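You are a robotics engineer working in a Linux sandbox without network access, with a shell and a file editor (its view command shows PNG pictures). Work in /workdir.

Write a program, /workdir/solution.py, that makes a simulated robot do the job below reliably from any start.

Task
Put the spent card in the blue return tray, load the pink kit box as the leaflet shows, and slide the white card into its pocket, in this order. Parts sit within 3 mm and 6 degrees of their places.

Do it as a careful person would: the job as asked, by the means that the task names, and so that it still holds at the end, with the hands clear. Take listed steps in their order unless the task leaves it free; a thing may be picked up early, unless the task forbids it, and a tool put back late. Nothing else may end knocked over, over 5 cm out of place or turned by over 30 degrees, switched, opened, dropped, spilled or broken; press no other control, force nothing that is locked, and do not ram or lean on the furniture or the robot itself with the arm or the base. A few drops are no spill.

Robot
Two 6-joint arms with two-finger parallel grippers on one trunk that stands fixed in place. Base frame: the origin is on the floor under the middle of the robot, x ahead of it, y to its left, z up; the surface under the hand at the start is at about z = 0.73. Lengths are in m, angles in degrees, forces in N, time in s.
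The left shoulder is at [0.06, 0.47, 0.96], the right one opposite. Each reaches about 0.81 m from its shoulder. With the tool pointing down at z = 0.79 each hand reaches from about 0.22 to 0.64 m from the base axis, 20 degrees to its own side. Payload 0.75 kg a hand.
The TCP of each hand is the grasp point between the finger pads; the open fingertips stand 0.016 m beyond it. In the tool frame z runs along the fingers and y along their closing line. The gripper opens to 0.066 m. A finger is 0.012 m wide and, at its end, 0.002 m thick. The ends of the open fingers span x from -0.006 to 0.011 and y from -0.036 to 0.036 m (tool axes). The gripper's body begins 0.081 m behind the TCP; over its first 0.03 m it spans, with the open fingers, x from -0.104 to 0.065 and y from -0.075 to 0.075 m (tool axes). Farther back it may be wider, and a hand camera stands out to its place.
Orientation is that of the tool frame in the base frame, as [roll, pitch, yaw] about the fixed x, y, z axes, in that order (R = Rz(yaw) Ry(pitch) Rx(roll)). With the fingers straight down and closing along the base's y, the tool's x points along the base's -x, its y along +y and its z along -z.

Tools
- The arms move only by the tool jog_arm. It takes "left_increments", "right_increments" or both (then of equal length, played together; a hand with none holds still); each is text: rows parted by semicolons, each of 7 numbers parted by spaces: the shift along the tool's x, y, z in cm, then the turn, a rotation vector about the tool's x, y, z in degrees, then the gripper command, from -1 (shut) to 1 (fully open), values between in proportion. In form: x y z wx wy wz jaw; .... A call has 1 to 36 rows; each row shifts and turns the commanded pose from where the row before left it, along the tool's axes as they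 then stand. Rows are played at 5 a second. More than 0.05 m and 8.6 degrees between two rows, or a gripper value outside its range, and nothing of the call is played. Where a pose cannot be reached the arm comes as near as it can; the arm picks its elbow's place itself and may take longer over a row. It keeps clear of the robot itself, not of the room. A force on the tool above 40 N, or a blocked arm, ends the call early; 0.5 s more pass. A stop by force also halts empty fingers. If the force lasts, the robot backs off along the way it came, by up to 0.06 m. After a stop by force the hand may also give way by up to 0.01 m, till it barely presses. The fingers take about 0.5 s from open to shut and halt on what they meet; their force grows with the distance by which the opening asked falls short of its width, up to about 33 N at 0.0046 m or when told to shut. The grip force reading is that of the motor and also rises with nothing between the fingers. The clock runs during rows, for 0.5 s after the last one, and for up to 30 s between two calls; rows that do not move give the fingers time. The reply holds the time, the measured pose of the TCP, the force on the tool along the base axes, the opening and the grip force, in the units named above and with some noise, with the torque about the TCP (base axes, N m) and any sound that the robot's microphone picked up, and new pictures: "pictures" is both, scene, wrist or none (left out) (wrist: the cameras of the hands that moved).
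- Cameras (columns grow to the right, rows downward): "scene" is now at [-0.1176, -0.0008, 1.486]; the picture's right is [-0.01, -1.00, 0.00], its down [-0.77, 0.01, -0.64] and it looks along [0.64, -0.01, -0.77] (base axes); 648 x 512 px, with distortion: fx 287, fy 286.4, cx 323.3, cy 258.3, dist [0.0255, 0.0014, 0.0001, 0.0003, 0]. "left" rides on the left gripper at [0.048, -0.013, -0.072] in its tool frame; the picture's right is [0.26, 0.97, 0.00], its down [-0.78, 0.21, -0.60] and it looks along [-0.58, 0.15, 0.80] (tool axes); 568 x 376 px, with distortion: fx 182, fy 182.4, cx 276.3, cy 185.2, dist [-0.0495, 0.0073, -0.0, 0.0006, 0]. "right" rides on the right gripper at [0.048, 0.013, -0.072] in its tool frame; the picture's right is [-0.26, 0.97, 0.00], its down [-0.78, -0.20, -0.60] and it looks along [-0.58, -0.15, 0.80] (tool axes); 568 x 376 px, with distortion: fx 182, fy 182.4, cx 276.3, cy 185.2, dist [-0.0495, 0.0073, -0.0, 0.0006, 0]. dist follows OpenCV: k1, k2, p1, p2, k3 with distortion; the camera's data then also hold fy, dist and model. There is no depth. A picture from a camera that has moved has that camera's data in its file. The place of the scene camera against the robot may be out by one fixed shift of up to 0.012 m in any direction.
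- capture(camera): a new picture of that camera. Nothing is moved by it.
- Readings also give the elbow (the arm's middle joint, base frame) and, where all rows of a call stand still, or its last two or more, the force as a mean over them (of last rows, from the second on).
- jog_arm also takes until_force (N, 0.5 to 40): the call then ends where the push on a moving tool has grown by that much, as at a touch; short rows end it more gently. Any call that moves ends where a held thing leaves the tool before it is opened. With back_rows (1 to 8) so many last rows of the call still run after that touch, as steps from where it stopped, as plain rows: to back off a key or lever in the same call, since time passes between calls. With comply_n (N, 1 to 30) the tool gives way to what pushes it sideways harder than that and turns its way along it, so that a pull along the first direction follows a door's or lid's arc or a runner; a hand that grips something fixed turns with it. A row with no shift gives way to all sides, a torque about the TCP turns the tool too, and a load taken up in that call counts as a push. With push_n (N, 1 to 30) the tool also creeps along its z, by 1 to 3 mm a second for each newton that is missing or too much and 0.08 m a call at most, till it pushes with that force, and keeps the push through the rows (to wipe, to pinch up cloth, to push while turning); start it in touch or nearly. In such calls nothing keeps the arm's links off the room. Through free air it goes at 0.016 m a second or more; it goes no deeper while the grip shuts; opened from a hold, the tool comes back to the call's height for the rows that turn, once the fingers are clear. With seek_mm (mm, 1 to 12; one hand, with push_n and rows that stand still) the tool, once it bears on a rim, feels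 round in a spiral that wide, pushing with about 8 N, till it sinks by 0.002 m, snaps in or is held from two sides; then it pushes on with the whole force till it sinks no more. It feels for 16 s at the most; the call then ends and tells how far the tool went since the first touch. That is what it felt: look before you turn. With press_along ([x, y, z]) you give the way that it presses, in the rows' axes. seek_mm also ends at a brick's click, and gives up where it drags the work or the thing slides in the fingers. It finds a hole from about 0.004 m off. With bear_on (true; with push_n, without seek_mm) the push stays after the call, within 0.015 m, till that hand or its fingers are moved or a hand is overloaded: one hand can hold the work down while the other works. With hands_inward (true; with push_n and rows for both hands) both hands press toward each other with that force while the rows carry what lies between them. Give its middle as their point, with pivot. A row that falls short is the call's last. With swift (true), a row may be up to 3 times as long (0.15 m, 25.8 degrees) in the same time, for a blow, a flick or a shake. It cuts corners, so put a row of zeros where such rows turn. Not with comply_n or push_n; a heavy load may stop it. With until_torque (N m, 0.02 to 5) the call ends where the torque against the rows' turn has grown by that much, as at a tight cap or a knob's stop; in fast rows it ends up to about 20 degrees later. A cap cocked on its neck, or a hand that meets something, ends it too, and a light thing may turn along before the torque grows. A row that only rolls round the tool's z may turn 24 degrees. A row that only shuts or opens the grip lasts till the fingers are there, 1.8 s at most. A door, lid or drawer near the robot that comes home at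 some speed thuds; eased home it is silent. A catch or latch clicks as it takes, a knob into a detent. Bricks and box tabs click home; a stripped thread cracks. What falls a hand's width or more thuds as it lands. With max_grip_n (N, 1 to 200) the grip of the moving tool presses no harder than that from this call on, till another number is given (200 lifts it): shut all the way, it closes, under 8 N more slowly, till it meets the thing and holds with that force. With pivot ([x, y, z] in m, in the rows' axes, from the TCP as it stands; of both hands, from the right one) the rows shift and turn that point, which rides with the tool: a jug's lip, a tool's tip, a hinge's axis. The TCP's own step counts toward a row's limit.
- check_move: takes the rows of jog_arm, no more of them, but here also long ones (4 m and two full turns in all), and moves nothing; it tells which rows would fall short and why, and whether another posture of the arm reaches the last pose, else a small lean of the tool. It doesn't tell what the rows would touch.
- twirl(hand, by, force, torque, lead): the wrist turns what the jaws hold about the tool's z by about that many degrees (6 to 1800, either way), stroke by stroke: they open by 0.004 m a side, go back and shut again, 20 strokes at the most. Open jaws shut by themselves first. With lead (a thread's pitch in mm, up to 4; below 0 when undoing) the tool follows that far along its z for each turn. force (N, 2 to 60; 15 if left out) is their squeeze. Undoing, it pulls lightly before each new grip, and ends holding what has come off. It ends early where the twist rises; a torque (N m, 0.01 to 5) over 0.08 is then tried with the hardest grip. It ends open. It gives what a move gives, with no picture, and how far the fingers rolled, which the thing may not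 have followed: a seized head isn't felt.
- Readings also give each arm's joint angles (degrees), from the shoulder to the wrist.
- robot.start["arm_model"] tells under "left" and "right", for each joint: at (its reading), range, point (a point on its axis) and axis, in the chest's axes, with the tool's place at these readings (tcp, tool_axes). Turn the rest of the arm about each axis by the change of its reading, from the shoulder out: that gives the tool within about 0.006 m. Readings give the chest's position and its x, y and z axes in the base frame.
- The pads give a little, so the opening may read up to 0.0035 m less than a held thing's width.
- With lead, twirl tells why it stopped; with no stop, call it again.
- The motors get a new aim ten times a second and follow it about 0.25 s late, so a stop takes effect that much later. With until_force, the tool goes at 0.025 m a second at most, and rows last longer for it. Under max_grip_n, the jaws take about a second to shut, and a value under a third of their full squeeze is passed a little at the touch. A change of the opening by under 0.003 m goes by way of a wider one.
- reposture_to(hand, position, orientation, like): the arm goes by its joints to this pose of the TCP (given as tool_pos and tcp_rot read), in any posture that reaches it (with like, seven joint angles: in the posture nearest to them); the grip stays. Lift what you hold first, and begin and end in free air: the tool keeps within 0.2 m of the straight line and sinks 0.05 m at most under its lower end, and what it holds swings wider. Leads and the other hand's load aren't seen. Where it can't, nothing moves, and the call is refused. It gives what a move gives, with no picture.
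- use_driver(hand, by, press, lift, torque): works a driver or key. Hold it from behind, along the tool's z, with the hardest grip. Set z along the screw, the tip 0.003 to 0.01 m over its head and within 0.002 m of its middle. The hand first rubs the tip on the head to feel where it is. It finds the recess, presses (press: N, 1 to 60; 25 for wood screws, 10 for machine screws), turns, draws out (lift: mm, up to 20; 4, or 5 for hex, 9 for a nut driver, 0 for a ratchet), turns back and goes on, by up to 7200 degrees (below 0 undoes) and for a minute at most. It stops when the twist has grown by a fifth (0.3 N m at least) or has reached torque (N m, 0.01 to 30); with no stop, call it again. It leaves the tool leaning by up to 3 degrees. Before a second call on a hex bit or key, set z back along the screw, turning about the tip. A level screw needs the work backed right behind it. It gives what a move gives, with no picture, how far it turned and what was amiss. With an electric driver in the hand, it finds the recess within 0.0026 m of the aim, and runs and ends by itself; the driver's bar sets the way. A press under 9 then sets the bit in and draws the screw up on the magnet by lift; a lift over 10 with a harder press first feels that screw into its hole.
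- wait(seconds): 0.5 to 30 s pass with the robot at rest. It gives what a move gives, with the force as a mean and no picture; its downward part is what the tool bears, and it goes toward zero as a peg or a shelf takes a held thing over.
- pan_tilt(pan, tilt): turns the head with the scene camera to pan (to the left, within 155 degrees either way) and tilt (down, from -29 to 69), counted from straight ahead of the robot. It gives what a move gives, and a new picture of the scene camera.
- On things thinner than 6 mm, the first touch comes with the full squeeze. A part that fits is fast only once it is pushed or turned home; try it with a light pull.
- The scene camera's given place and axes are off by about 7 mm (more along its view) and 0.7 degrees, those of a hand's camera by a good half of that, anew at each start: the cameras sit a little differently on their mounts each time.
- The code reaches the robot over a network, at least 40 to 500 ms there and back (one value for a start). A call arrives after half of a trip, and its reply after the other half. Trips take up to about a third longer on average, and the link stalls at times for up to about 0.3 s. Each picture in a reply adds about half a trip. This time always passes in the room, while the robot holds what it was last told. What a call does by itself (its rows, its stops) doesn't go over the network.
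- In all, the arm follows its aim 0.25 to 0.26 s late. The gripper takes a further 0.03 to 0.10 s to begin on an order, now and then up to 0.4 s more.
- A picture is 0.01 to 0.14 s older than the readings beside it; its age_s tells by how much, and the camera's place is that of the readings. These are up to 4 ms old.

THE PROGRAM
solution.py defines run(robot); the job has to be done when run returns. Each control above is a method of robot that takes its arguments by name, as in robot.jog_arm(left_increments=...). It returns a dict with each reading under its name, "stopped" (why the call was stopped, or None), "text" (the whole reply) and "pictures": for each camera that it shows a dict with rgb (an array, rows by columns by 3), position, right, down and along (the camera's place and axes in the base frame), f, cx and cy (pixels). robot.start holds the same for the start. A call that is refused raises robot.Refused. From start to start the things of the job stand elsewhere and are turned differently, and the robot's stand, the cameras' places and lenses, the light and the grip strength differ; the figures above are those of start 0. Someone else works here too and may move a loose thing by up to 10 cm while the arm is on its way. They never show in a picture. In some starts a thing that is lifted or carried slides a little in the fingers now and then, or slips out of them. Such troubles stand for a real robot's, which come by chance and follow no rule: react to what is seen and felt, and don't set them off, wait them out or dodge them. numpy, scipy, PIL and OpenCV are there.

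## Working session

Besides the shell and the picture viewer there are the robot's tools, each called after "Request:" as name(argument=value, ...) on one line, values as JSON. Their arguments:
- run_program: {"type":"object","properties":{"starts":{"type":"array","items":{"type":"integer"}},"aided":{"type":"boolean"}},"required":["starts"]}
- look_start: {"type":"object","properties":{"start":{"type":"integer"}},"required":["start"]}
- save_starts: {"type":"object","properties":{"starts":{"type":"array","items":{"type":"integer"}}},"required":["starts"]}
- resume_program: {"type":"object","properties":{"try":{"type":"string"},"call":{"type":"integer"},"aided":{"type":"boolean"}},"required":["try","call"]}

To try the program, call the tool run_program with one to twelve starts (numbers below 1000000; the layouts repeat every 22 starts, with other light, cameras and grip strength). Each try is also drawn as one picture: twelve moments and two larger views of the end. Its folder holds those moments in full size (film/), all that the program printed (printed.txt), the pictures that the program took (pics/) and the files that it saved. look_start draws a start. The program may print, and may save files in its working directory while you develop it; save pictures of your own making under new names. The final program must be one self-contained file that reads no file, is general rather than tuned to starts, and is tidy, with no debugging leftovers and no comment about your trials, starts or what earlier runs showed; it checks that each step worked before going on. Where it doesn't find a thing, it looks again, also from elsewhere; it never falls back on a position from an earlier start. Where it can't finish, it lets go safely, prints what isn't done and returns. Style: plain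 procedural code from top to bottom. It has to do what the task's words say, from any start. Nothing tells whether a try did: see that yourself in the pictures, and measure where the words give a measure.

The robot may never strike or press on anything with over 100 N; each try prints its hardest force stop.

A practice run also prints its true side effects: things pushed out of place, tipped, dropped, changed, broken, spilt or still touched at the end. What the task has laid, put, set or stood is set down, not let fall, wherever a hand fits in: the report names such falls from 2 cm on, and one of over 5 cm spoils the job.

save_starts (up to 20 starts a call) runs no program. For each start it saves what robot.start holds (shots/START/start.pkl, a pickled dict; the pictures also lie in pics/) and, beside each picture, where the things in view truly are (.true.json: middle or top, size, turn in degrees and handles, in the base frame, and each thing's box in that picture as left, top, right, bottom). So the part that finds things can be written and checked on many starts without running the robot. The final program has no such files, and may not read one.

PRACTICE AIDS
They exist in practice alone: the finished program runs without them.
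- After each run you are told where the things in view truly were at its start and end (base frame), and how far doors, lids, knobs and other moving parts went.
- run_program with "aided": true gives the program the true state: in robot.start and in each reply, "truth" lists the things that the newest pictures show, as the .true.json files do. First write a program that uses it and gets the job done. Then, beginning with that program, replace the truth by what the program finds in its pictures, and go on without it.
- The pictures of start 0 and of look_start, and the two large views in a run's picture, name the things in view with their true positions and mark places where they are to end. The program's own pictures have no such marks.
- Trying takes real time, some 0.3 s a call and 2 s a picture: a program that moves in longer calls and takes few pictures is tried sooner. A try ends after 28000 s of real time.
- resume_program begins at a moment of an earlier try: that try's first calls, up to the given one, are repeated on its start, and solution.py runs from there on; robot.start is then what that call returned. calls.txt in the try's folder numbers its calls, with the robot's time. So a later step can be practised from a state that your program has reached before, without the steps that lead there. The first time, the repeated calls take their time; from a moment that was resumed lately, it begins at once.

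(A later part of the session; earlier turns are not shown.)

```bash
cd /workdir; cat src/10_base.py src/30_motion.py
```

```text
"""Swap the card of the kit box and load the box as its leaflet shows.

Places are 4 x 4 poses in the box's frame: the origin is on the table under the middle of the box,
x points away from the robot, y to the left, z up. Both arms are calibrated against the box with
their own cameras, and every later picture of the box refines that.
"""
import itertools
import math

import cv2
import numpy as np
from scipy.ndimage import gaussian_filter1d
from scipy.sparse.csgraph import dijkstra

DEG = np.pi / 180
SAME = np.eye(4)
HANDS = ("right", "left")
SIDE = {"left": 1, "right": -1}
OTHER = {"left": "right", "right": "left"}

# The arms.
UPPER_ARM = np.array([0.05955, 0, 0.3])
FOREARM, HAND, REACH = 0.3, 0.1997, 0.603
JOINT_LOW = np.array([-130, -80, 12, -168, 8, -170]) * DEG
JOINT_HIGH = np.array([130, 69.5, 165, 168, 122, 170]) * DEG
OPEN = 0.066
PAD = np.array([0.003, 0, 0.008])

# The box.
RIM, FOAM, SLOT_FLOOR = 0.187, 0.1056, 0.074
POCKET = (-0.152, 0, 0.14)
OUTER, RIM_INNER, INNER = (0.1486, 0.198), (0.1364, 0.182), (0.1328, 0.173)
SLOTS = (0.055, -0.055)
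NESTS = {"pin": [(0.07, 0.11), (0, 0.11), (-0.07, 0.11)],
         "stopper": [(0.07, 0), (0, 0), (-0.07, 0)],
         "bump stop": [(0.04, -0.11), (-0.04, -0.11)]}
NEST_FLOOR = {"pin": 0.094, "stopper": 0.097, "bump stop": 0.094}
NEST_RADIUS = {"pin": 0.0158, "stopper": 0.0149, "bump stop": 0.0209}

world = {}
arms = {}
things = []
DICE = np.random.default_rng(0)


class Trouble(Exception):
    """A step did not work."""


class DeadEnd(Exception):
    """The job cannot be finished."""


def attempt(step, *arguments):
    """Do a step and tell whether it worked; if not, say why."""
    try:
        step(*arguments)
    except (Trouble, world["robot"].Refused) as trouble:
        print(f"Setback: {trouble}.")
        world["troubles"].append(str(trouble))
        return False
    return True


# ---------------------------------------------------------------- poses and kinematics

def turn(axis, degrees):
    i, j = {"x": (1, 2), "y": (2, 0), "z": (0, 1)}[axis]
    out = SAME.copy()
    out[i, i] = out[j, j] = math.cos(degrees * DEG)
    out[j, i] = math.sin(degrees * DEG)
    out[i, j] = -out[j, i]
    return out


def shift(x, y, z):
    out = SAME.copy()
    out[:3, 3] = x, y, z
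    return out


def twist(v):
    """The pose of a shift and a rotation vector."""
    out = shift(*v[:3])
    out[:3, :3] = cv2.Rodrigues(np.array(v[3:], float))[0]
    return out


def untwist(pose):
    return np.r_[pose[:3, 3], cv2.Rodrigues(np.ascontiguousarray(pose[:3, :3]))[0].ravel()]


def inverse(pose):
    out = SAME.copy()
    out[:3, :3] = pose[:3, :3].T
    out[:3, 3] = -pose[:3, :3].T @ pose[:3, 3]
    return out


def apply(pose, points):
    return np.asarray(points, float) @ pose[:3, :3].T + pose[:3, 3]


def unit(v):
    return v / (np.linalg.norm(v, axis=-1, keepdims=True) + 1e-12)


def yaw_of(pose):
    return np.arctan2(pose[1, 0], pose[0, 0]) / DEG


def lean_of(pose):
    return np.arccos(np.clip(pose[2, 2], -1, 1)) / DEG


def angle_between(a, b):
    return np.linalg.norm(untwist(inverse(a) @ b)[3:]) / DEG


def pointing(heading, tilt):
    """The tool pointing down, then tilted forward along the heading."""
    return turn("z", heading) @ turn("y", 180 - tilt)


def blend(a, b, share):
    out = a @ twist(np.r_[0, 0, 0, untwist(inverse(a) @ b)[3:] * share])
    out[:3, 3] = a[:3, 3] + share * (b[:3, 3] - a[:3, 3])
    return out


def chain(hand, q, root=SAME):
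    """The tool's pose and the frames of the six joints at the angles q."""
    a = np.asarray(q) / DEG
    waist = root @ shift(*arms[hand]["shoulder"]) @ turn("z", a[0])
    upper = waist @ turn("y", a[1])
    elbow = upper @ shift(*UPPER_ARM) @ turn("y", a[2] - 90)
    fore = elbow @ shift(FOREARM, 0, 0) @ turn("x", a[3])
    wrist = fore @ turn("y", a[4])
    roll = wrist @ turn("x", a[5])
    return roll @ shift(HAND, 0, 0) @ turn("y", 90), (waist, upper, elbow, fore, wrist, roll)


def joint_twists(frames, about):
    """How each joint shifts the point `about` and turns it, as columns."""
    axes = np.array([f[:3, k] for f, k in zip(frames, (2, 1, 1, 0, 1, 0))])
    return np.vstack([np.cross(axes, about - np.array([f[:3, 3] for f in frames])).T, axes.T])


def solve_joints(hand, poses):
    """The joint angles of tool poses in the robot's frame; not numbers beyond the arm's reach."""
    x, y, z = np.moveaxis(poses[..., :3, 3] - HAND * poses[..., :3, 2] - arms[hand]["shoulder"], -1, 0)
    upper, crook = np.linalg.norm(UPPER_ARM), np.arctan2(UPPER_ARM[0], UPPER_ARM[2])
    cos_bend = (x * x + y * y + z * z - upper ** 2 - FOREARM ** 2) / (2 * upper * FOREARM)
    bend, waist = np.arccos(np.where(np.abs(cos_bend) <= 1, cos_bend, np.nan)), np.arctan2(y, x)
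    lift = np.arctan2(np.hypot(x, y), z) - crook - np.arctan2(FOREARM * np.sin(bend), upper + FOREARM * cos_bend)
    ahead, aside, up = np.moveaxis(poses[..., :3, :3], (-2, -1), (0, 1))
    ahead, aside = ahead * np.cos(waist) + aside * np.sin(waist), aside * np.cos(waist) - ahead * np.sin(waist)
    c, s = np.cos(lift + bend + crook), np.sin(lift + bend + crook)
    ahead, up = ahead * s + up * c, up * s - ahead * c
    return np.stack([waist, lift, bend + crook, np.arctan2(aside[2], -up[2]), np.arccos(np.clip(ahead[2], -1, 1)),
                     np.arctan2(ahead[1], -ahead[0])], -1)


def root_of(hand):
    return shift(*arms[hand]["cal"][:3]) @ world["base"]


def joint_errors(hand, q):
    cal = arms[hand]["cal"]
    return cal[3:9] + cal[9:15] * np.sin(q) + cal[15:21] * np.cos(q)


def true_chain(hand, q):
    return chain(hand, q + joint_errors(hand, q), root_of(hand))


def tool_of(hand):
    return true_chain(hand, arms[hand]["q"])[0]


def mount_of(hand):
    return twist(arms[hand]["cal"][21:]) @ arms[hand]["mount"]


def postures(hand, poses):
    """The joint readings at which the tool truly is at these poses, and whether they are within the joints' ranges."""
    true = solve_joints(hand, inverse(root_of(hand)) @ poses)
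    q = true - joint_errors(hand, true - joint_errors(hand, true))
    return q, ((q > JOINT_LOW) & (q < JOINT_HIGH)).all(-1)


def joints_for(hand, pose):
    q, reached = postures(hand, pose)
    return q if reached else None


def to_wrist(hand, pose):
    return pose[:3, 3] - HAND * pose[:3, 2] - apply(root_of(hand), arms[hand]["shoulder"])


def within_reach(hand, pose, reach=REACH):
    """The pose, drawn in toward the shoulder if the arm is too short for it."""
    w = to_wrist(hand, pose)
    excess = np.hypot(w[0], w[1]) - np.sqrt(max(reach ** 2 - w[2] ** 2, 0))
    return shift(*(-max(excess, 0) * unit(w[:2])), 0) @ pose


def heading_to(hand, point):
    w = np.asarray(point[:2]) - apply(root_of(hand), arms[hand]["shoulder"])[:2]
    return np.arctan2(w[1], w[0]) / DEG


# ---------------------------------------------------------------- readings

def read_pose(reply, hand):
    roll, pitch, yaw = reply[hand + "_tcp_rot"]
    return shift(*reply[hand + "_tool_pos"]) @ turn("z", yaw) @ turn("y", pitch) @ turn("x", roll)


def note(reply):
    """Keep a reply's readings. The tool's position is read finer than the joints, so it refines them."""
    for hand in HANDS:
        if hand + "_joint angles" not in reply:
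            continue
        q = np.array(reply[hand + "_joint angles"])[[0, 1, 3, 4, 5, 6]] * DEG
        q[[0, 3, 5]] *= -SIDE[hand]
        tool, frames = chain(hand, q)
        jac = joint_twists(frames, tool[:3, 3])[:3]
        miss = np.array(reply[hand + "_tool_pos"]) - tool[:3, 3]
        arms[hand]["q"] = q + jac.T @ np.linalg.solve(jac @ jac.T + 0.03 * np.eye(3), miss)
        arms[hand].update(width=reply[hand + "_grip_width"], joints=list(reply[hand + "_joint angles"]))
    return reply


def camera_pose(picture):
    u, _, v = np.linalg.svd(np.column_stack([picture["right"], picture["down"], picture["along"]]))
    out = shift(*picture["position"])
    out[:3, :3] = u @ v
    return out


def begin(robot):
    start = robot.start
    world.clear()
    world.update(robot=robot, base=np.eye(4), unseen=0.105, setbacks=0, troubles=[])
    things.clear()
    for hand in HANDS:
        pose = read_pose(start, hand)
        picture = robot.capture(camera=hand)["pictures"][hand]
        arms[hand] = dict(shoulder=np.array([0.06, 0.47 * SIDE[hand], 0.96]), command=pose, jaw=1.0,
                          mount=inverse(pose) @ camera_pose(picture), cal=np.zeros(27), prior=np.zeros(27),
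                          doubt=np.diag(CAL_SPREAD ** 2), sights=[], settled=False, held=None, lag=np.zeros((2, 6)),
                          unsure=True)
    note(start)


# ---------------------------------------------------------------- things and clearance

# A thing's own frame is at the middle of its foot. Plates are long in x and thin in y.
SIZES = {"pin": (0.03, 0.03, 0.05), "stopper": (0.031, 0.027, 0.034), "bump stop": (0.04, 0.04, 0.046),
         "divider": (0.262, 0.003, 0.096), "spent card": (0.21, 0.001, 0.074), "white card": (0.21, 0.001, 0.074),
         "tray": (0.235, 0.11, 0.045), "stand": (0.17, 0.15, 0.03)}
COUNTS = {"pin": 3, "stopper": 3, "bump stop": 2, "divider": 2, "spent card": 1, "white card": 1}
# The parts are stacks of round pieces: radius, foot, top. A stopper's first piece is a hexagon.
PIECES = {"pin": [(0.015, 0, 0.007), (0.01, 0.007, 0.05)], "stopper": [(0.0135, 0, 0.012), (0.0118, 0.012, 0.034)],
          "bump stop": [(0.02, 0, 0.03), (0.004, 0.03, 0.046)]}


def size_of(thing):
    return np.array(SIZES[thing["kind"]])


def pose_of(thing):
    return tool_of(thing["hand"]) @ thing["pose"] if thing["at"] == "hand" else thing["pose"]


def middle_of(thing):
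    return apply(pose_of(thing), size_of(thing) * (0, 0, 0.5))


def at_box(thing):
    return (np.abs(middle_of(thing)[:2]) < np.array(OUTER) + 0.01).all()


def count_of(kind):
    return sum(thing["kind"] == kind for thing in things)


def the(kind):
    return next(thing for thing in things if thing["kind"] == kind)


def add(kind, pose):
    things.append(dict(kind=kind, pose=pose, at="rest"))
    return things[-1]


def lose(thing):
    """Strike a thing that is no longer where it was, and note where to begin the search for it."""
    world["lost at"] = middle_of(thing)
    things[:] = [t for t in things if t is not thing]
    for arm in arms.values():
        if arm["held"] is thing:
            arm["held"] = None


def corners(size):
    return np.array(list(itertools.product((-0.5, 0.5), (-0.5, 0.5), (0, 1)))) * size


def skin(low, high, step=0.012):
    """Points all over the faces of a block."""
    grid = np.array(list(itertools.product(*[np.linspace(a, b, int(np.ceil((b - a) / step)) + 1) for a, b in zip(low, high)])))
    return grid[(np.isclose(grid, low) | np.isclose(grid, high)).any(1)]


def block(low, high, pose=SAME):
    low, high = np.array(low, float), np.array(high, float)
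    return inverse(pose @ shift(*(low + high) / 2)), (high - low) / 2


BODY_BLOCKS = [((-0.02, -0.074, -0.1), (0.02, 0.074, -0.08)), ((-0.03, -0.035, -0.1), (0.032, 0.035, -0.085)),
               ((-0.04, -0.02, -0.135), (0.015, 0.02, -0.1)), ((-0.11, -0.022, -0.137), (-0.04, 0.022, -0.096))]
BODY = np.vstack([skin(*b) for b in BODY_BLOCKS])
WRIST = skin((-0.025, -0.033, -0.035), (0.07, 0.033, 0.035), 0.02)
FORE = np.vstack([skin((-0.11, -0.033, -0.035), (0, 0.033, 0.03), 0.025), skin((-0.3, -0.02, -0.02), (-0.11, 0.02, 0.02), 0.04)])
UPPER = skin((-0.04, -0.05, 0), (0.09, 0.05, 0.34), 1)
LENS = skin((-0.009, -0.009, -0.018), (0.009, 0.009, 0), 0.009)
FINGER = np.array([(x, y, z) for z in np.r_[0.016:-0.076:-0.0065] for x in
                   np.linspace(np.interp(-z, (-0.016, 0.055, 0.076), (-0.002, -0.027, -0.02)),
                               np.interp(-z, (-0.016, 0.035, 0.05, 0.062, 0.076), (0.009, 0.018, 0.03, 0.023, 0.02)), 3)
                   for y in (np.interp(-z, (-0.016, 0.06), (0, 0.006)), np.interp(-z, (-0.016, 0.035), (0.002, 0.0235)))])


def stacked(blocks):
    return np.array([b[0] for b in blocks]), np.array([b[1] for b in blocks])


def box_walls():
    return [block(*b, half) for half in (np.eye(4), turn("z", 180)) for b in (
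        ((INNER[0], -OUTER[1], 0), (OUTER[0], OUTER[1], RIM)), ((-OUTER[0], RIM_INNER[1], 0), (OUTER[0], OUTER[1], RIM)),
        ((-OUTER[0], INNER[1], 0), (OUTER[0], OUTER[1], RIM - 0.012)))]


def fixtures():
    """The table with what may stand on it unseen, the box on its track, the leaflet and the robot's own plate."""
    return box_walls() + [
        block((-1, -2, -1), (1, 2, world["unseen"])), block((-0.195, -0.215, 0), (0.2, 0.215, 0.042)),
        block((-0.17, -0.205, 0), (0.17, 0.205, 0.07)), block((-0.14, -0.19, 0), (0.14, 0.19, FOAM)),
        block((-0.16, -0.114, 0.133), (-0.148, 0.114, 0.182)), block((0.19, -0.23, 0), (0.5, 0.23, 0.6)),
        block((-1, -1, 0), (0.182, 1, 0.872), world["base"])]


def blocks_of(thing, pose):
    x, y, z = size_of(thing) * (0.5, 0.5, 1)
    if thing["kind"] == "tray":
        return [block(*b, pose @ half) for half in (np.eye(4), turn("z", 180))
                for b in (((x - 0.006, -y, 0), (x, y, z)), ((-x, y - 0.006, 0), (x, y, z)))]
    if thing["kind"] in NESTS:
        return [block((-0.9 * r, -0.9 * r, low), (0.9 * r, 0.9 * r, high), pose) for r, low, high in PIECES[thing["kind"]]]
    return [block((-x, -y, 0), (x, y, z), pose)]


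def arm_blocks(hand):
    tool, frames = true_chain(hand, arms[hand]["q"])
    return [block(*b, tool) for b in BODY_BLOCKS] + [
        block((-0.03, -0.057, -0.08), (0.065, 0.057, 0.016), tool), block(WRIST.min(0), WRIST.max(0), frames[4]),
        block(FORE.min(0), FORE.max(0), frames[3])]


def obstacles(hand, but=()):
    """All that an arm and what it holds must keep clear of; with no hand named, all but the arms."""
    blocks = fixtures() + (arm_blocks(OTHER[hand]) if hand else [])
    for thing in things:
        if not (hand and thing is arms[hand]["held"]) and not any(thing is t for t in but):
            blocks += blocks_of(thing, pose_of(thing))
    return stacked(blocks)


def distance(points, blocks, most=0.06):
    """The least distance between points and blocks, up to a limit; below zero where they overlap."""
    frames, halves = blocks
    points = np.ascontiguousarray(points.T)
    low, high = points.min(1), points.max(1)
    away = np.abs(frames[:, :3, :3] @ (low + high) / 2 + frames[:, :3, 3]) - halves
    near = (away - np.abs(frames[:, :3, :3]) @ (high - low) / 2).max(1) < most
    if not near.any():
        return most
    gap = np.abs(frames[near, :3, :3] @ points + frames[near, :3, 3:]) - halves[near, :, None]
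    deepest = gap.max(1).min()
    return deepest if deepest < 0 else min(np.sqrt(np.square(np.maximum(gap, 0)).sum(1).min()), most)


def clearance(hand, q, width, blocks, load=None, nimble=1, least=0.06):
    """How near the arm comes to the blocks at these joint readings, if nearer than least.

    load are points that ride with the tool; the fingers' distance counts nimble times.
    """
    if q is None:
        return -1.0
    tool, frames = true_chain(hand, q)
    finger = FINGER + [0, width / 2, 0]
    groups = [apply(tool, np.vstack([finger, finger * [1, -1, 1]])),
              apply(tool, np.vstack([BODY, apply(mount_of(hand), LENS)])),
              np.vstack([apply(frames[4], WRIST), apply(frames[3], FORE)])]
    for points, factor in zip(groups + ([] if load is None else [apply(tool, load)]), (nimble, 1, 1, 1)):
        least = min(least, distance(points, blocks, least / factor) * factor)
        if least < 0:
            break
    return least


def load_of(hand):
    held = arms[hand]["held"]
    if held is None:
        return None
    x, y, z = size_of(held) * (0.5, 0.5, 1)
    return apply(held["pose"], skin((-x, -y, 0), (x, y, z)))


# ---------------------------------------------------------------- moving

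MOST_LAG = np.array([0.4, 1.2, 1.0, 0.7, 0.6, 0.7]) * DEG


def lag_of(hand, q):
    """How far friction and weight keep each joint off its command, after a turn forward and after a turn back."""
    held = arms[hand]["held"]
    reach = UPPER_ARM[0] * np.cos(q[1]) + UPPER_ARM[2] * np.sin(q[1]) + FOREARM * np.sin(q[1] + q[2])
    load = 0.25 * (held is not None and "card" not in held["kind"])
    usual = [[-0.1, 2.8 * reach - 0.85 + load, -0.2, -0.1, 0.1, -0.1], [0.1, 5.6 * reach + load, 0.45, 0.1, 0.45, 0.1]]
    return np.array(usual) * DEG + arms[hand]["lag"]


def heed(reply):
    """Keep a move's readings, and strike what has slipped out of a hand."""
    note(reply)
    for hand in HANDS:
        if f"({hand} hand): the held thing left" in (reply["stopped"] or "") and arms[hand]["held"] is not None:
            lose(arms[hand]["held"])
    return reply


def reset_command(hand):
    """Rows count from the commanded pose, which no reading tells; so command the pose in which the arm rests as it is."""
    arm, robot = arms[hand], world["robot"]
    arm["command"] = pose = chain(hand, arm["q"] - lag_of(hand, arm["q"]).mean(0))[0]
    angles = [np.arctan2(pose[2, 1], pose[2, 2]) / DEG, np.arcsin(-pose[2, 0]) / DEG, yaw_of(pose)]
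    try:
        reply = heed(robot.reposture_to(hand=hand, position=pose[:3, 3].tolist(), orientation=np.array(angles).tolist(), like=arm["joints"]))
        arm["unsure"] = bool(reply["stopped"])
    except robot.Refused:
        arm["unsure"] = True
    #DBG dbg('  reset', hand, arm["unsure"])
    if arm["unsure"]:
        arm["command"] = chain(hand, arm["q"])[0]


def play(hand, commands, rest=0):
    """Send the arm through these joint commands."""
    arm, rows = arms[hand], []
    pose = arm["command"]
    for q in commands:
        goal = chain(hand, q)[0]
        step = untwist(inverse(pose) @ goal)
        count = int(max(np.linalg.norm(step[:3]) / 0.045, np.linalg.norm(step[3:]) / (8 * DEG))) + 1
        for k in range(count):
            after = blend(pose, goal, 1 / (count - k))
            rows.append(untwist(inverse(pose) @ after) * np.repeat([100, 1 / DEG], 3))
            pose = after
    rows += [np.zeros(6)] * rest
    for k in range(0, len(rows), 36):
        text = "; ".join(" ".join(f"{v:.5f}" for v in (*row, arm["jaw"])) for row in rows[k:k + 36])
        reply = heed(world["robot"].jog_arm(**{hand + "_increments": text}))
        arm["unsure"] |= "out of reach" in reply["text"]
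        if reply["stopped"]:
            for each in arms.values():
                each["unsure"] = True
            raise Trouble(f"the {hand} arm {reply['stopped']}")
    arm["command"] = pose


def straying(hand, q, off):
    """How far the joints have strayed together, judged by how far the elbow is off.

    The straighter the arm, the more they can do so while the tool stays where it is.
    """
    axes = joint_twists(chain(hand, q)[1], np.zeros(3))[3:]
    together = np.r_[0, -0.5, 1, np.linalg.lstsq(axes[:, 3:], -0.5 * axes[:, 2], rcond=0.1)[0]]
    return together * off / (1 + 7 * np.sin(q[2] / 2 - 5.6 * DEG) ** 2)


def follow(hand, path, rest=0):
    """Go through these joint readings. Each joint trails its command, so that leads by as much; what is left over is learned."""
    arm = arms[hand]
    if arm["unsure"]:
        reset_command(hand)
    command, last, commands, way = solve_joints(hand, arm["command"]), arm["q"], [], np.zeros(6)
    command = last if np.isnan(command).any() else command
    astray = straying(hand, last, last[2] - command[2] - lag_of(hand, last)[:, 2].mean())
    command = command + astray
    for q in path:
        moving = np.abs(q - last) > 0.07 * DEG
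        way = np.where(moving, np.sign(q - last), way)
        command = np.where(moving, q - np.where(way > 0, *lag_of(hand, q)), command)
        command[2] = max(command[2], JOINT_LOW[2] + DEG)
        last = np.where(moving, q, last)
        commands.append(command if way[2] else command - astray)
    play(hand, commands, rest)
    shares = np.where([way > 0, way < 0], [0.6, 0.8, 0.7, 0.6, 0.6, 0.6], [0.45, 0.1, 0.35, 0.45, 0.45, 0.45])
    miss = arm["q"] - last - straying(hand, last, arm["q"][2] - last[2])
    arm["lag"] = np.clip(arm["lag"] + shares * miss * (way != 0), -MOST_LAG, MOST_LAG)


def straight(hand, start, goal, step):
    """The joint readings along a straight line of the tool, or None if it leaves the arm's range."""
    move = untwist(inverse(start) @ goal)
    count = int(max(np.linalg.norm(move[:3]) / step, np.linalg.norm(move[3:]) / (step * 200 * DEG))) + 1
    path = [joints_for(hand, within_reach(hand, blend(start, goal, (k + 1) / count), REACH + 0.002)) for k in range(count)]
    return None if any(q is None for q in path) else path


def glide(hand, goal, step=0.008, rest=1):
    """Move the tool along a straight line, by so much a row."""
    path = straight(hand, tool_of(hand), goal, step)
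    if path is None:
        raise Trouble(f"the {hand} arm does not reach")
    follow(hand, path, rest)


def steer(hand, goal, points):
    """Take these points of the tool a short way to where the goal has them.

    Waist and elbow move in jerks, so they keep still and the wrist makes up for them, if that tilts the tool but little.
    """
    start, free = arms[hand]["q"], [1, 3, 4, 5]
    q, weights = start.copy(), np.r_[np.tile([1, 1, 0.4], len(points)), [0.01] * 3]
    for _ in range(3):
        tool, frames = true_chain(hand, q)
        now = apply(tool, points)
        slope = np.vstack([joint_twists(frames, point)[:3] for point in now] + [joint_twists(frames, now[0])[3:]])
        miss = np.r_[(apply(goal, points) - now).ravel(), untwist(goal @ inverse(tool))[3:]]
        q[free] += np.linalg.lstsq(slope[:, free] * weights[:, None], miss * weights, rcond=None)[0]
    far = np.linalg.norm(apply(goal, points) - apply(tool_of(hand), points), axis=1).max() > 0.03
    tilted = np.linalg.norm(miss[-3:]) > (3.5 if len(points) == 1 else 1.5) * DEG
    #DBG dbg('    steer', 'far' * int(far), 'tilt %.1f' % (np.linalg.norm(miss[-3:]) / DEG), 'el %.0f' % (q[2] / DEG))
    if far or tilted or np.abs(miss * weights).max() > 0.0008 or (q < JOINT_LOW).any() or (q > JOINT_HIGH).any():
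        glide(hand, goal, 0.005)
    else:
        follow(hand, sweep(start, q, 0.005), rest=1)


def miss_of(hand, goal, points):
    return apply(tool_of(hand), points) - apply(goal, points)


def settle(hand, goal, points, tolerance):
    """Correct the pose till these points of the tool are within the tolerance of where they should be; height matters less.

    Gives how far off they are left. Being held up by something is not learned as friction.
    """
    lag = arms[hand]["lag"]
    for tries in range(4):
        #DBG dbg('    settle', miss_of(hand, goal, points).ravel() * 1e3)
        miss = np.linalg.norm(miss_of(hand, goal, points) * [1, 1, 0.3], axis=1).max()
        if miss < tolerance * (1 + 0.25 * tries) or tries == 3:
            break
        steer(hand, goal, points)
    miss = np.abs(miss_of(hand, goal, points)).max()
    if miss > 0.003:
        arms[hand]["lag"] = lag
    return miss


def descend(hand, goal, points):
    """Lower the tool slowly toward a pose where it may meet something."""
    lag = arms[hand]["lag"]
    for _ in range(2):
        steer(hand, goal, points)
        if miss_of(hand, goal, points)[:, 2].max() < 0.002:
            return
    arms[hand]["lag"] = lag


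def rise(hand, height):
    """Lift the tool straight up."""
    goal = shift(0, 0, height) @ tool_of(hand)
    for _ in range(3):
        if goal[2, 3] - tool_of(hand)[2, 3] > 0.008:
            glide(hand, goal)


def span(a, b):
    """Roughly how far the hand's parts move between two postures."""
    return np.linalg.norm((b - a) * (0.65, 0.65, 0.5, 0.2, 0.22, 0.16), axis=-1)


def sweep(a, b, step=0.04):
    count = int(span(a, b) / step) + 1
    return [a + (b - a) * (k + 1) / count for k in range(count)]


def ways_out(hand, pose):
    """Postures a little way back and up from a pose."""
    found = []
    for back, up in itertools.product((0, 0.03, 0.07), (0, 0.015, 0.04, 0.08, 0.13, 0.2)):
        q = joints_for(hand, within_reach(hand, shift(0, 0, up) @ pose @ shift(0, 0, -back), REACH - 0.002))
        if q is not None and q[4] > 14 * DEG and back + up:
            found.append(q)
    return found


def route(hand, end, blocks, margin, growth):
    """The shortest way to a posture through a roadmap. Out of a narrow place at either end, the gap grows to the margin."""
    arm = arms[hand]
    load, width = load_of(hand), max(arm["width"], (arm["jaw"] + 1) / 2 * OPEN)
    ends, stride = np.array([arm["q"], end]), 0.045 if load is None else 0.022
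    room = np.array([clearance(hand, q, width, blocks, load) for q in ends])

    def spare(q):
        gap = clearance(hand, q, width, blocks, load)
        return gap if gap >= min(margin, *(room * 0.7 - 0.001 - 0.3 * np.maximum(-room, 0) + growth * span(ends, q))) else None

    def walk(a, b):
        if any(spare(a + (b - a) * share) is None for share in (0.5, 0.25, 0.75)):
            return None
        share, path, length = 0, [a], span(a, b) + 1e-9
        while share < 1:
            gap = spare(path[-1])
            if gap is None:
                return None
            share = min(share + np.clip(min(gap, 0.015 + span(ends, path[-1]).min() / 2), 0.01, stride) / length, 1)
            path.append(a + (b - a) * share)
        return path[1:]

    shares = DICE.random((70, 1)) + DICE.normal(size=(70, 6)) * 0.25
    aloft = ends[0] + np.clip(shares, 0, 1) * (ends[1] - ends[0]) + DICE.normal(size=(70, 6)) * 10 * DEG
    aloft[:, 1] -= DICE.random(70) * 55 * DEG
    aloft[:, 2] += DICE.random(70) * 35 * DEG
    nodes = ways_out(hand, tool_of(hand)) + ways_out(hand, true_chain(hand, end)[0]) + list(np.clip(aloft, JOINT_LOW + 10 * DEG, JOINT_HIGH - 5 * DEG))
    nodes = np.array(list(ends) + [q for q in nodes if spare(q) is not None])
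    # A load is best carried low and over the table.
    x, _, z = np.array([true_chain(hand, q)[0][:3, 3] for q in nodes]).T
    risk = (load is not None) * (np.clip((-0.19 - x) / 0.04, 0, 2) + 5 * np.maximum(z - 0.25, 0))
    cost, legs = span(nodes[:, None], nodes) * (1 + risk + risk[:, None]) + 0.01, {}
    for _ in range(600):
        after = dijkstra(cost, indices=1, return_predecessors=True)[1]
        if after[0] < 0:
            break
        a, path = 0, []
        while a != 1:
            b = after[a]
            if (a, b) not in legs:
                legs[a, b] = walk(nodes[a], nodes[b])
            if legs[a, b] is None:
                cost[a, b] = cost[b, a] = np.inf
                break
            a, path = b, path + legs[a, b]
        else:
            return path
    return None


def travel(hand, goal, but=()):
    """Go to a pose by a way that keeps well clear of everything."""
    end = joints_for(hand, goal)
    if end is None:
        raise Trouble(f"the {hand} arm does not reach")
    arms[hand]["lag"] = arms[hand]["lag"] * 0.7
    for margin, growth in ((0.028, 0.1), (0.018, 0.1), (0.018, 0.03), (0.01, 0.015), (0.005, 0)):
        path = route(hand, end, obstacles(hand, but), margin, growth)
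        if path is not None:
            return follow(hand, path, rest=2)
    raise Trouble(f"the {hand} arm finds no clear way")


def grip(hand, width, rest=4):
    """Open or shut the fingers to this width."""
    arms[hand]["jaw"] = float(np.clip(2 * width / OPEN - 1, -1, 1))
    play(hand, [], rest)


def home_pose(hand):
    return world["base"] @ shift(0.33, 0.5 * SIDE[hand], 1.08) @ pointing(0, 0)


def go_home(hand):
    if np.linalg.norm(tool_of(hand)[:3, 3] - home_pose(hand)[:3, 3]) > 0.03:
        travel(hand, home_pose(hand))


def get_ready():
    """Clear the head's view, find the box, and calibrate both arms on it."""
    for hand in HANDS:
        follow(hand, sweep(arms[hand]["q"], joints_for(hand, home_pose(hand))), rest=1)
    find_box()
    for hand in HANDS:
        s, seen, fingers = SIDE[hand], 0, 0
        for x, y, z, swing, tilt, roll in ((-0.1, 0.08, 0.29, 0, 0, 0), (-0.12, 0.12, 0.28, 0, -12, 50),
                                           (-0.16, 0.02, 0.28, -35, 22, -25), (-0.05, 0.08, 0.27, 35, 25, 20),
                                           (-0.02, 0.03, 0.26, 0, 40, 0), (-0.1, 0.16, 0.27, 10, 5, -45)):
            pose = shift(x, s * y, z) @ pointing(heading_to(hand, (x, s * y)) + s * swing, tilt) @ turn("z", s * roll)
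            travel(hand, within_reach(hand, pose, 0.59))
            view = hand_view(hand)
            if fingers < 2:
                fingers += sight_fingers(hand, view)
                view["pose"] = tool_of(hand) @ mount_of(hand)
            seen += sight_box(hand, view, rough=seen < 3)
        if seen < 4 or not fingers:
            raise Trouble(f"the {hand} camera does not make out the box")
        arms[hand]["settled"] = True
        calibrate(hand)
        go_home(hand)
```

```bash
cd /workdir; cat src/50_grasps.py src/70_run.py
```

```text
# ---------------------------------------------------------------- choosing grasps

# Where each kind is gripped: along it, how high, its width there, and what speaks against that place.
HOLDS = {"pin": [(0, 0.027, 0.02, 0), (0, 0.034, 0.02, 2), (0, 0.042, 0.02, 8)],
         "stopper": [(0, 0.0245, 0.024, 0), (0, 0.028, 0.024, 5)],
         "bump stop": [(0, 0.026, 0.04, 0), (0, 0.042, 0.008, 7)],
         "divider": [(-x, z, 0.003, 40 * x + cost) for x in (0, 0.03, 0.055, 0.075, 0.095, 0.11) for z, cost in ((0.066, 0), (0.08, 5))],
         "spent card": [(-x, z, 0.001, 25 * x + cost) for x in (0, 0.03, 0.06, 0.08, 0.095) for z, cost in ((0.059, 0), (0.065, 5))]}
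HOLDS["white card"] = HOLDS["spent card"]
TILTS = (0, 8, 16, 24, 32, 39, 46, 53, 59, 65, 72, -16, -32)
SIDE_TILTS = (46, 53, 60, 75, 90, 105, 120, 135, 150)
SYMMETRY = {"pin": 10, "bump stop": 10, "stopper": 60, "divider": 180, "spent card": 180, "white card": 180}
LIFTS = {"pin": 0.022, "stopper": 0.022, "bump stop": 0.022, "divider": 0.05, "white card": 0.05, "spent card": 0.06}
LYING = {"pin": 96.6, "stopper": 94, "bump stop": 90}
SPINS = np.array([turn("z", spin) for spin in range(360)])
# Where the hand does not fit in, a thing that has entered its place is let go short of the bottom: how much, and at what cost.
SHORT = {"pin": {0: 0, 0.006: 3}, "stopper": {0: 0, 0.004: 4}, "bump stop": {0: 0, 0.003: 4, 0.006: 14},
         "divider": {0: 0, 0.008: 3, 0.016: 6}, "white card": {0: 0, 0.012: 3}}
NO_GOOD, DETOUR = -100, 8


def grasps_of(kind, fallen):
    """All the ways to hold that kind, each with the thing's pose in the tool's frame. After a setback, others get a turn."""
    spare = 0.042 if fallen and kind not in NESTS else 0.018
    ways = [(shift(x, 0, z) @ pointing(0, tilt) @ shift(*-PAD), width, spare, cost + (tilt / 40) ** 2 + (tilt < 0))
            for x, z, width, cost in HOLDS[kind] for tilt in TILTS if kind in ("pin", "bump stop") or tilt >= 0]
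    shallow = shift(*-PAD) @ shift(0, 0, -0.0035)
    if kind in NESTS:
        _, z, width, cost = HOLDS[kind][-1]
        ways += [(shift(0, 0, z) @ pointing(0, tilt) @ shallow, width, 0.018, cost + 6) for tilt in (50, 53, 55, 57, 60)]
    if fallen and kind in NESTS:
        (_, z, width, _), length = HOLDS[kind][0], SIZES[kind][2]
        ways += [(shift(0, 0, z - 0.003 * (tilt > 60)) @ pointing(0, s * tilt) @ shallow, width, 0.012, 2.5)
                 for tilt in SIDE_TILTS for s in (1, -1)]
        ways += [(shift(0, 0, length / 2) @ turn("x", s) @ pointing(0, 0) @ shallow, length, 0.012, 5) for s in (90, -90)]
    grasps, solid = [], stacked(blocks_of(dict(kind=kind), np.eye(4)))
    for hand, (tool, width, spare, cost) in itertools.product(HANDS, ways):
        if distance(apply(tool, np.vstack([BODY, apply(mount_of(hand), LENS)])), solid, 0.01) > 0.003:
            back = next(b for b in np.r_[0.035:0.2:0.005] if distance(apply(tool, FINGER * [1, 0, 1] - [0, 0, b]), solid) > 0.014)
            grasps += [dict(hand=hand, kind=kind, pose=inverse(turn("z", spin) @ tool), width=width, opening=width + spare,
                            back=back, cost=cost + DICE.random() * world["setbacks"])
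                       for spin in (range(0, 60, 10) if kind == "stopper" else (0,))]
    return sorted(grasps, key=lambda grasp: grasp["cost"])


def comfort(q):
    """How well the arm can steer in this posture, and how far it is from its joints' limits: zero at best."""
    a = q.T / DEG
    cramped = np.maximum([(42 - a[2]) / 8, (30 - a[2]) / 2, (30 - a[4]) / 7, (a[4] - 100) / 8, (a[1] - 61) / 3], 0)
    return -np.square(cramped).sum(0) - (a[3] / 110) ** 4 - (a[5] / 125) ** 4 - (a[3] / 150) ** 2 - (a[5] / 150) ** 2


def drawn_back(tools, way):
    """Tool poses drawn back by so much, partly along the fingers and partly upward."""
    direction = unit((tools[..., 2, :3] - [0, 0, 1]) * [1, 0, 1])
    out = tools.copy()
    out[..., :3, 3] += way * (tools[..., :3, :3] @ direction[..., None])[..., 0]
    return out


def best_tool(grasp, place, blocks, slack):
    """The merit of the best tool pose that has the thing at the place, and that pose. The ways up and back count too.

    With slack, a pose will do that is very close to the blocks or leaves no room above.
    """
    hand = grasp["hand"]
    if place["at"] == "hand":
        others_half = block((-1, -0.5, 0), (1, 0.008, 1), shift(0, place["border"], 0) @ turn("z", 90 - 90 * SIDE[hand]))
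        blocks = stacked(list(zip(*blocks)) + [others_half])
    tools = place["pose"] @ SPINS[::SYMMETRY[grasp["kind"]]] @ inverse(grasp["pose"])
    q, reached = postures(hand, np.array([tools, shift(0, 0, place["lift"] * (not slack)) @ tools, drawn_back(tools, grasp["back"])]))
    ease = np.where(reached.all(0) & (tools[:, 2, 2] < 0.1), np.minimum(comfort(q[0]), comfort(q[1])), NO_GOOD)
    best, least = (NO_GOOD / 2, None), -0.004 if slack else 0.0025
    for k in np.argsort(-ease):
        if ease[k] <= best[0]:
            break
        gap = 0.012
        for posture in q[:, k]:
            if gap > least:
                gap = clearance(hand, posture, grasp["opening"], blocks, None, 2.5, gap)
        merit = ease[k] - ((0.012 - gap) * 330) ** 2
        if gap > least and merit > best[0]:
            best = merit, tools[k]
    return best if best[1] is not None else (NO_GOOD, None)


def place_of(thing):
    if thing["at"] == "hand":
        return dict(pose=pose_of(thing), lift=0, at="hand", giver=thing["hand"], border=thing.get("border", 0))
    over_rim = (RIM + 0.012 - thing["pose"][2, 3]) * (thing["kind"] not in NESTS and at_box(thing))
    return dict(pose=thing["pose"], lift=max(LIFTS[thing["kind"]], over_rim), at=thing["at"])


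def lying(kind, heading):
    return turn("z", heading) @ turn("y", LYING[kind]) @ turn("z", 30)


def attitudes_of(kind):
    """The ways in which a part may come to rest: upright, on its side, and on its head."""
    headlong = [turn("z", heading) @ turn("y", 135) for heading in range(0, 360, 30)] if kind == "bump stop" else [turn("x", 180)]
    return [SAME] + [lying(kind, heading) for heading in range(0, 360, 15)] + headlong


def resting(kind, attitude, point):
    """The pose of a part in this attitude with its middle over the point and its lowest edge at the point's level."""
    lowest = min(z * attitude[2, 2] - radius * np.sin(lean_of(attitude) * DEG) for radius, *ends in PIECES[kind] for z in ends)
    return shift(*(point - np.r_[attitude[:2, 2] * SIZES[kind][2] / 2, lowest])) @ attitude


def meeting_pose():
    return world["base"] @ shift(0.35, 0, 1.0) @ turn("z", 90)


def spots_for(kind, fallen):
    """Where a thing may change hands or be gripped anew: the air for plates, else free places on the insert or the table.

    In the air, each hand keeps to its side of a border. Places near the table's edge count for less.
    """
    if kind not in NESTS:
        ways = list(itertools.product((0, 0.02, 0.04), (0, 15, -15, 30, -30))) if fallen else [(0, 0)]
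        return [dict(pose=meeting_pose() @ turn("y", tip), lift=0, at="hand", giver=hand, cost=40 * more + abs(tip) / 15,
                     border=meeting_pose()[1, 3] - SIDE[hand] * more) for hand in HANDS for more, tip in ways]
    points = [(x, y, 0.003) for x in (-0.065, -0.125) for y in (-0.33, -0.4)] + [(-0.23, y, 0) for y in (-0.35, -0.43, -0.51)]
    points += [(-0.228, y, 0) for y in (0, 0.06, -0.06, 0.12, -0.12, 0.18, -0.18, -0.26, 0.28)]
    points += [(x, y, FOAM) for x in (-0.035, 0.035, -0.07, 0) for y in SLOTS]
    taken = [middle_of(t)[:2] for t in things if t["at"] == "rest"]
    points = [np.array(p) for p in points if all(np.linalg.norm(p[:2] - other) > 0.06 for other in taken)]
    poses = [shift(*p) for p in points]
    if fallen:
        poses += [resting(kind, lying(kind, heading), p) for p in points[:1] + [p for p in points if abs(p[1]) < 0.07][:2]
                  for heading in range(0, 360, 60)]
    return [dict(pose=pose, lift=0.025, at="rest", cost=4 * (pose[0, 3] < -0.18)) for pose in poses]


def ends_at(goal, held):
    """The poses in which a thing may be let go at the goal. At the end of its reach, a hand may lean it its way."""
    if goal["kind"] == "spent card":
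        return [dict(goal, pose=goal["pose"] @ turn("x", lean), lean=lean, cost=0.6 * lean) for lean in (0, 5, 10)]
    ends = [dict(goal, pose=shift(0, 0, short) @ goal["pose"], lift=goal["lift"] - short, short=short, cost=cost)
            for short, cost in SHORT[goal["kind"]].items()]
    hands, leans = ([held["hand"]], (2, 4, 7)) if held else (HANDS, (4,))
    for end, hand, lean in itertools.product(ends * (goal["kind"] in NESTS), hands, leans):
        heading = turn("z", heading_to(hand, goal["pose"][:3, 3]))
        ends.append(dict(end, pose=end["pose"] @ heading @ turn("y", -lean) @ heading.T, giver=hand, cost=end["cost"] + lean))
    return ends


def plan(choice, goal, fallen, slack=False):
    """The first leg of the best way to the goal for one of these things, or None.

    It gives the thing, the grasp, the tool's pose and where the leg ends. For a thing that is best carried on
    as it is held, the grasp is the thing itself and the pose is that at the leg's end.
    """
    kind, held = goal["kind"], choice[0] if choice[0]["at"] == "hand" else None
    goals = ends_at(goal, held)
    # Where the hand does not fit over a plate, the closing fingers may lean it over in its slot.
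    leans = (0, 13, -13) if fallen and kind not in NESTS and not held else (0,)
    places = [dict(place_of(thing), pose=pose_of(thing) @ turn("x", lean)) for lean in leans for thing in choice]
    choice, places = choice * len(leans), places + goals + spots_for(kind, fallen)
    blocks = [obstacles(None, [thing]) for thing in choice] + [obstacles(None, [held])] * len(places)
    grasps, memo = grasps_of(kind, fallen), {}
    offered = held and np.linalg.norm(pose_of(held)[:3, 3] - meeting_pose()[:3, 3]) < 0.04

    def tool_at(g, p):
        if (g, p) not in memo:
            memo[g, p] = best_tool(grasps[g], places[p], blocks[p], slack)
        return memo[g, p]

    def leg(a, b, least):
        best = least, None, None
        if held and a == 0 and places[b].get("giver", held["hand"]) == held["hand"]:
            merit, tool = best_tool(held, places[b], blocks[b], True)
            if merit > least:
                best = merit, held, tool
        for g, grasp in enumerate(grasps if a or offered or not held else []):
            if -grasp["cost"] <= best[0]:
                break
            if (places[a].get("giver") != grasp["hand"] and places[b].get("giver", grasp["hand"]) == grasp["hand"]
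                    and tool_at(g, b)[0] - grasp["cost"] > best[0]):
                merit = tool_at(g, a)[0] + tool_at(g, b)[0] - grasp["cost"]
                if merit > best[0]:
                    best = merit, grasp, tool_at(g, a)[1]
        return best

    worth, waiting = np.full(len(places), NO_GOOD * 0.9), list(range(len(choice), len(places)))
    worth[len(choice):][:len(goals)], best = [DETOUR - end["cost"] for end in goals], (NO_GOOD * 0.9, None)
    while waiting:
        b = max(waiting, key=lambda p: worth[p])
        waiting.remove(b)
        for a in range(len(choice)):
            merit, grasp, tool = leg(a, b, best[0] + 0.3 - worth[b] + DETOUR)
            if grasp is not None:
                best = worth[b] - DETOUR + merit, (choice[a], grasp, tool, places[b])
        for a in (p for p in waiting if places[p]["at"] != "goal"):
            onward = worth[b] - DETOUR - places[a]["cost"]
            merit, grasp, _ = leg(a, b, max(worth[a], best[0] + DETOUR + 1) - onward)
            if grasp is not None:
                worth[a] = onward + merit
                #DBG places[a]['next'] = grasp, places[b]
    #DBG world['merit'] = best[0]
    return best[1]




# ---------------------------------------------------------------- the job

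def goals_in_order():
    """What goes where, in the leaflet's order; far nests before near ones."""
    goals = [dict(kind="spent card")]
    goals += [dict(kind=kind, pose=shift(x, y, NEST_FLOOR[kind]), lift=FOAM - NEST_FLOOR[kind] + 0.012)
              for kind in NESTS for x, y in NESTS[kind]]
    goals += [dict(kind="divider", pose=shift(0, y, SLOT_FLOOR), lift=0.124) for y in SLOTS[::-1]]
    goals.append(dict(kind="white card", pose=shift(*POCKET) @ turn("y", -3) @ turn("z", 90), lift=0.06))
    return [dict(goal, at="goal", thing=None) for goal in goals]


def find_missing(goal):
    """Look for what has been lost from sight."""
    for kind in NESTS:
        while count_of(kind) < COUNTS[kind]:
            search_part(kind)
            #DBG tell(kind)
    if goal["kind"] == "spent card":
        survey_blue("tray", "right", find_tray)
        goal.update(tray_place())
    if count_of(goal["kind"]) < COUNTS[goal["kind"]]:
        search_plate(goal["kind"])


def choice_for(kind):
    """The things of a kind to go on with: the one in a hand, else one that is in the way in the box, else any."""
    waiting = [thing for thing in things if thing["kind"] == kind and thing["at"] != "goal"]
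    return [t for t in waiting if t["at"] == "hand"] or [t for t in waiting if at_box(t)] or waiting


def advance(goal):
    """Do the next step toward a goal: take a thing, pass it on, or put it down."""
    find_missing(goal)
    kind, choice = goal["kind"], choice_for(goal["kind"])
    fallen = any(lean_of(pose_of(thing)) > 12 for thing in choice)
    leg = (not fallen and plan(choice, goal, False)) or plan(choice, goal, True)
    way = not leg and kind in NESTS and choice[0]["at"] == "rest" and best_shove(choice[0])
    if way:
        #DBG dbg('SHOVE', kind, fmt(choice[0]["pose"]), way[0], fmt(way[2]), fmt(way[3]))
        shove(choice[0], *way)
        raise Trouble(f"the {kind} lay where no hand gets round it")
    leg = leg or plan(choice, goal, True, slack=True)
    if not leg:
        raise Trouble(f"no hand can bring the {kind} to its place")
    thing, grasp, tool, place = leg
    #DBG dbg('PLAN', kind, fmt(pose_of(thing)), '%.1f' % world['merit'], grasp['hand'], 'carry' if grasp is thing else 'take', apply(inverse(grasp['pose']), PAD) * 1e3, fmt(tool), '->', place['at'], fmt(place['pose']))
    if grasp is not thing:
        take(thing, grasp, tool)
    elif place["at"] == "hand":
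        thing["border"] = place["border"]
        hover(thing["hand"], place, tool)
        check_hold(thing["hand"])
    elif kind == "spent card":
        lay_card(thing["hand"], place, tool, goal)
    else:
        put(thing["hand"], place, tool, goal)
    #DBG if goal["thing"]: tell(kind)


def take_stock():
    """After a setback, see whether the hands still hold what they held."""
    world["unseen"] = 0
    for hand in HANDS:
        if arms[hand]["held"] is not None:
            attempt(grip, hand, 0, 2)
        if arms[hand]["held"] is not None and not attempt(check_hold, hand) and arms[hand]["width"] < 0.0008:
            lose(arms[hand]["held"])


def start_afresh(kind):
    """A part that gives the same trouble twice may not be as it was thought to be; so put it down and find it anew."""
    thing = choice_for(kind)[0]
    if thing["at"] == "hand":
        set_aside(thing["hand"])
    lose(thing)


def achieve(goal):
    """Work toward a goal till it is reached or too much has gone wrong."""
    kind = goal["kind"]
    world.update(setbacks=0, troubles=[])
    for _ in range(40):
        if not attempt(advance, goal):
            #DBG dbg('SETBACK', next(r['t'] for r in reversed(_LOG) if r.get('t'))); tell(goal["kind"])
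            world["setbacks"] += 1
            again = world["troubles"][-2:-1] == world["troubles"][-1:]
            take_stock()
            if again and kind in NESTS and count_of(kind) == COUNTS[kind]:
                world["troubles"].clear()
                attempt(start_afresh, kind)
        if goal["thing"] is not None:
            return
        if world["setbacks"] == 9:
            break
    raise DeadEnd(f"the {kind} does not get to its place")


def survey():
    survey_blue("stand", "left", find_stand)
    survey_blue("tray", "right", find_tray)
    survey_parts()
    #DBG [dbg(t['kind'], fmt(t['pose'])) for t in things]


def run(robot):
    goals = goals_in_order()
    begin(robot)
    add("spent card", IN_POCKET)
    try:
        for step in (get_ready, survey):
            if not attempt(step) and not attempt(step):
                raise DeadEnd("the things of the job cannot be made out")
        for goal in goals:
            achieve(goal)
    except DeadEnd as end:
        print(f"Giving up: {end}.")
    world["unseen"] = 0
    for hand in HANDS:
        if arms[hand]["held"] is not None:
            attempt(set_aside, hand)
        attempt(go_home, hand)
    undone = [goal["kind"] for goal in goals if goal["thing"] is None]
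    print(f"Not in place: {', '.join(undone)}." if undone else "The job is done.")
```

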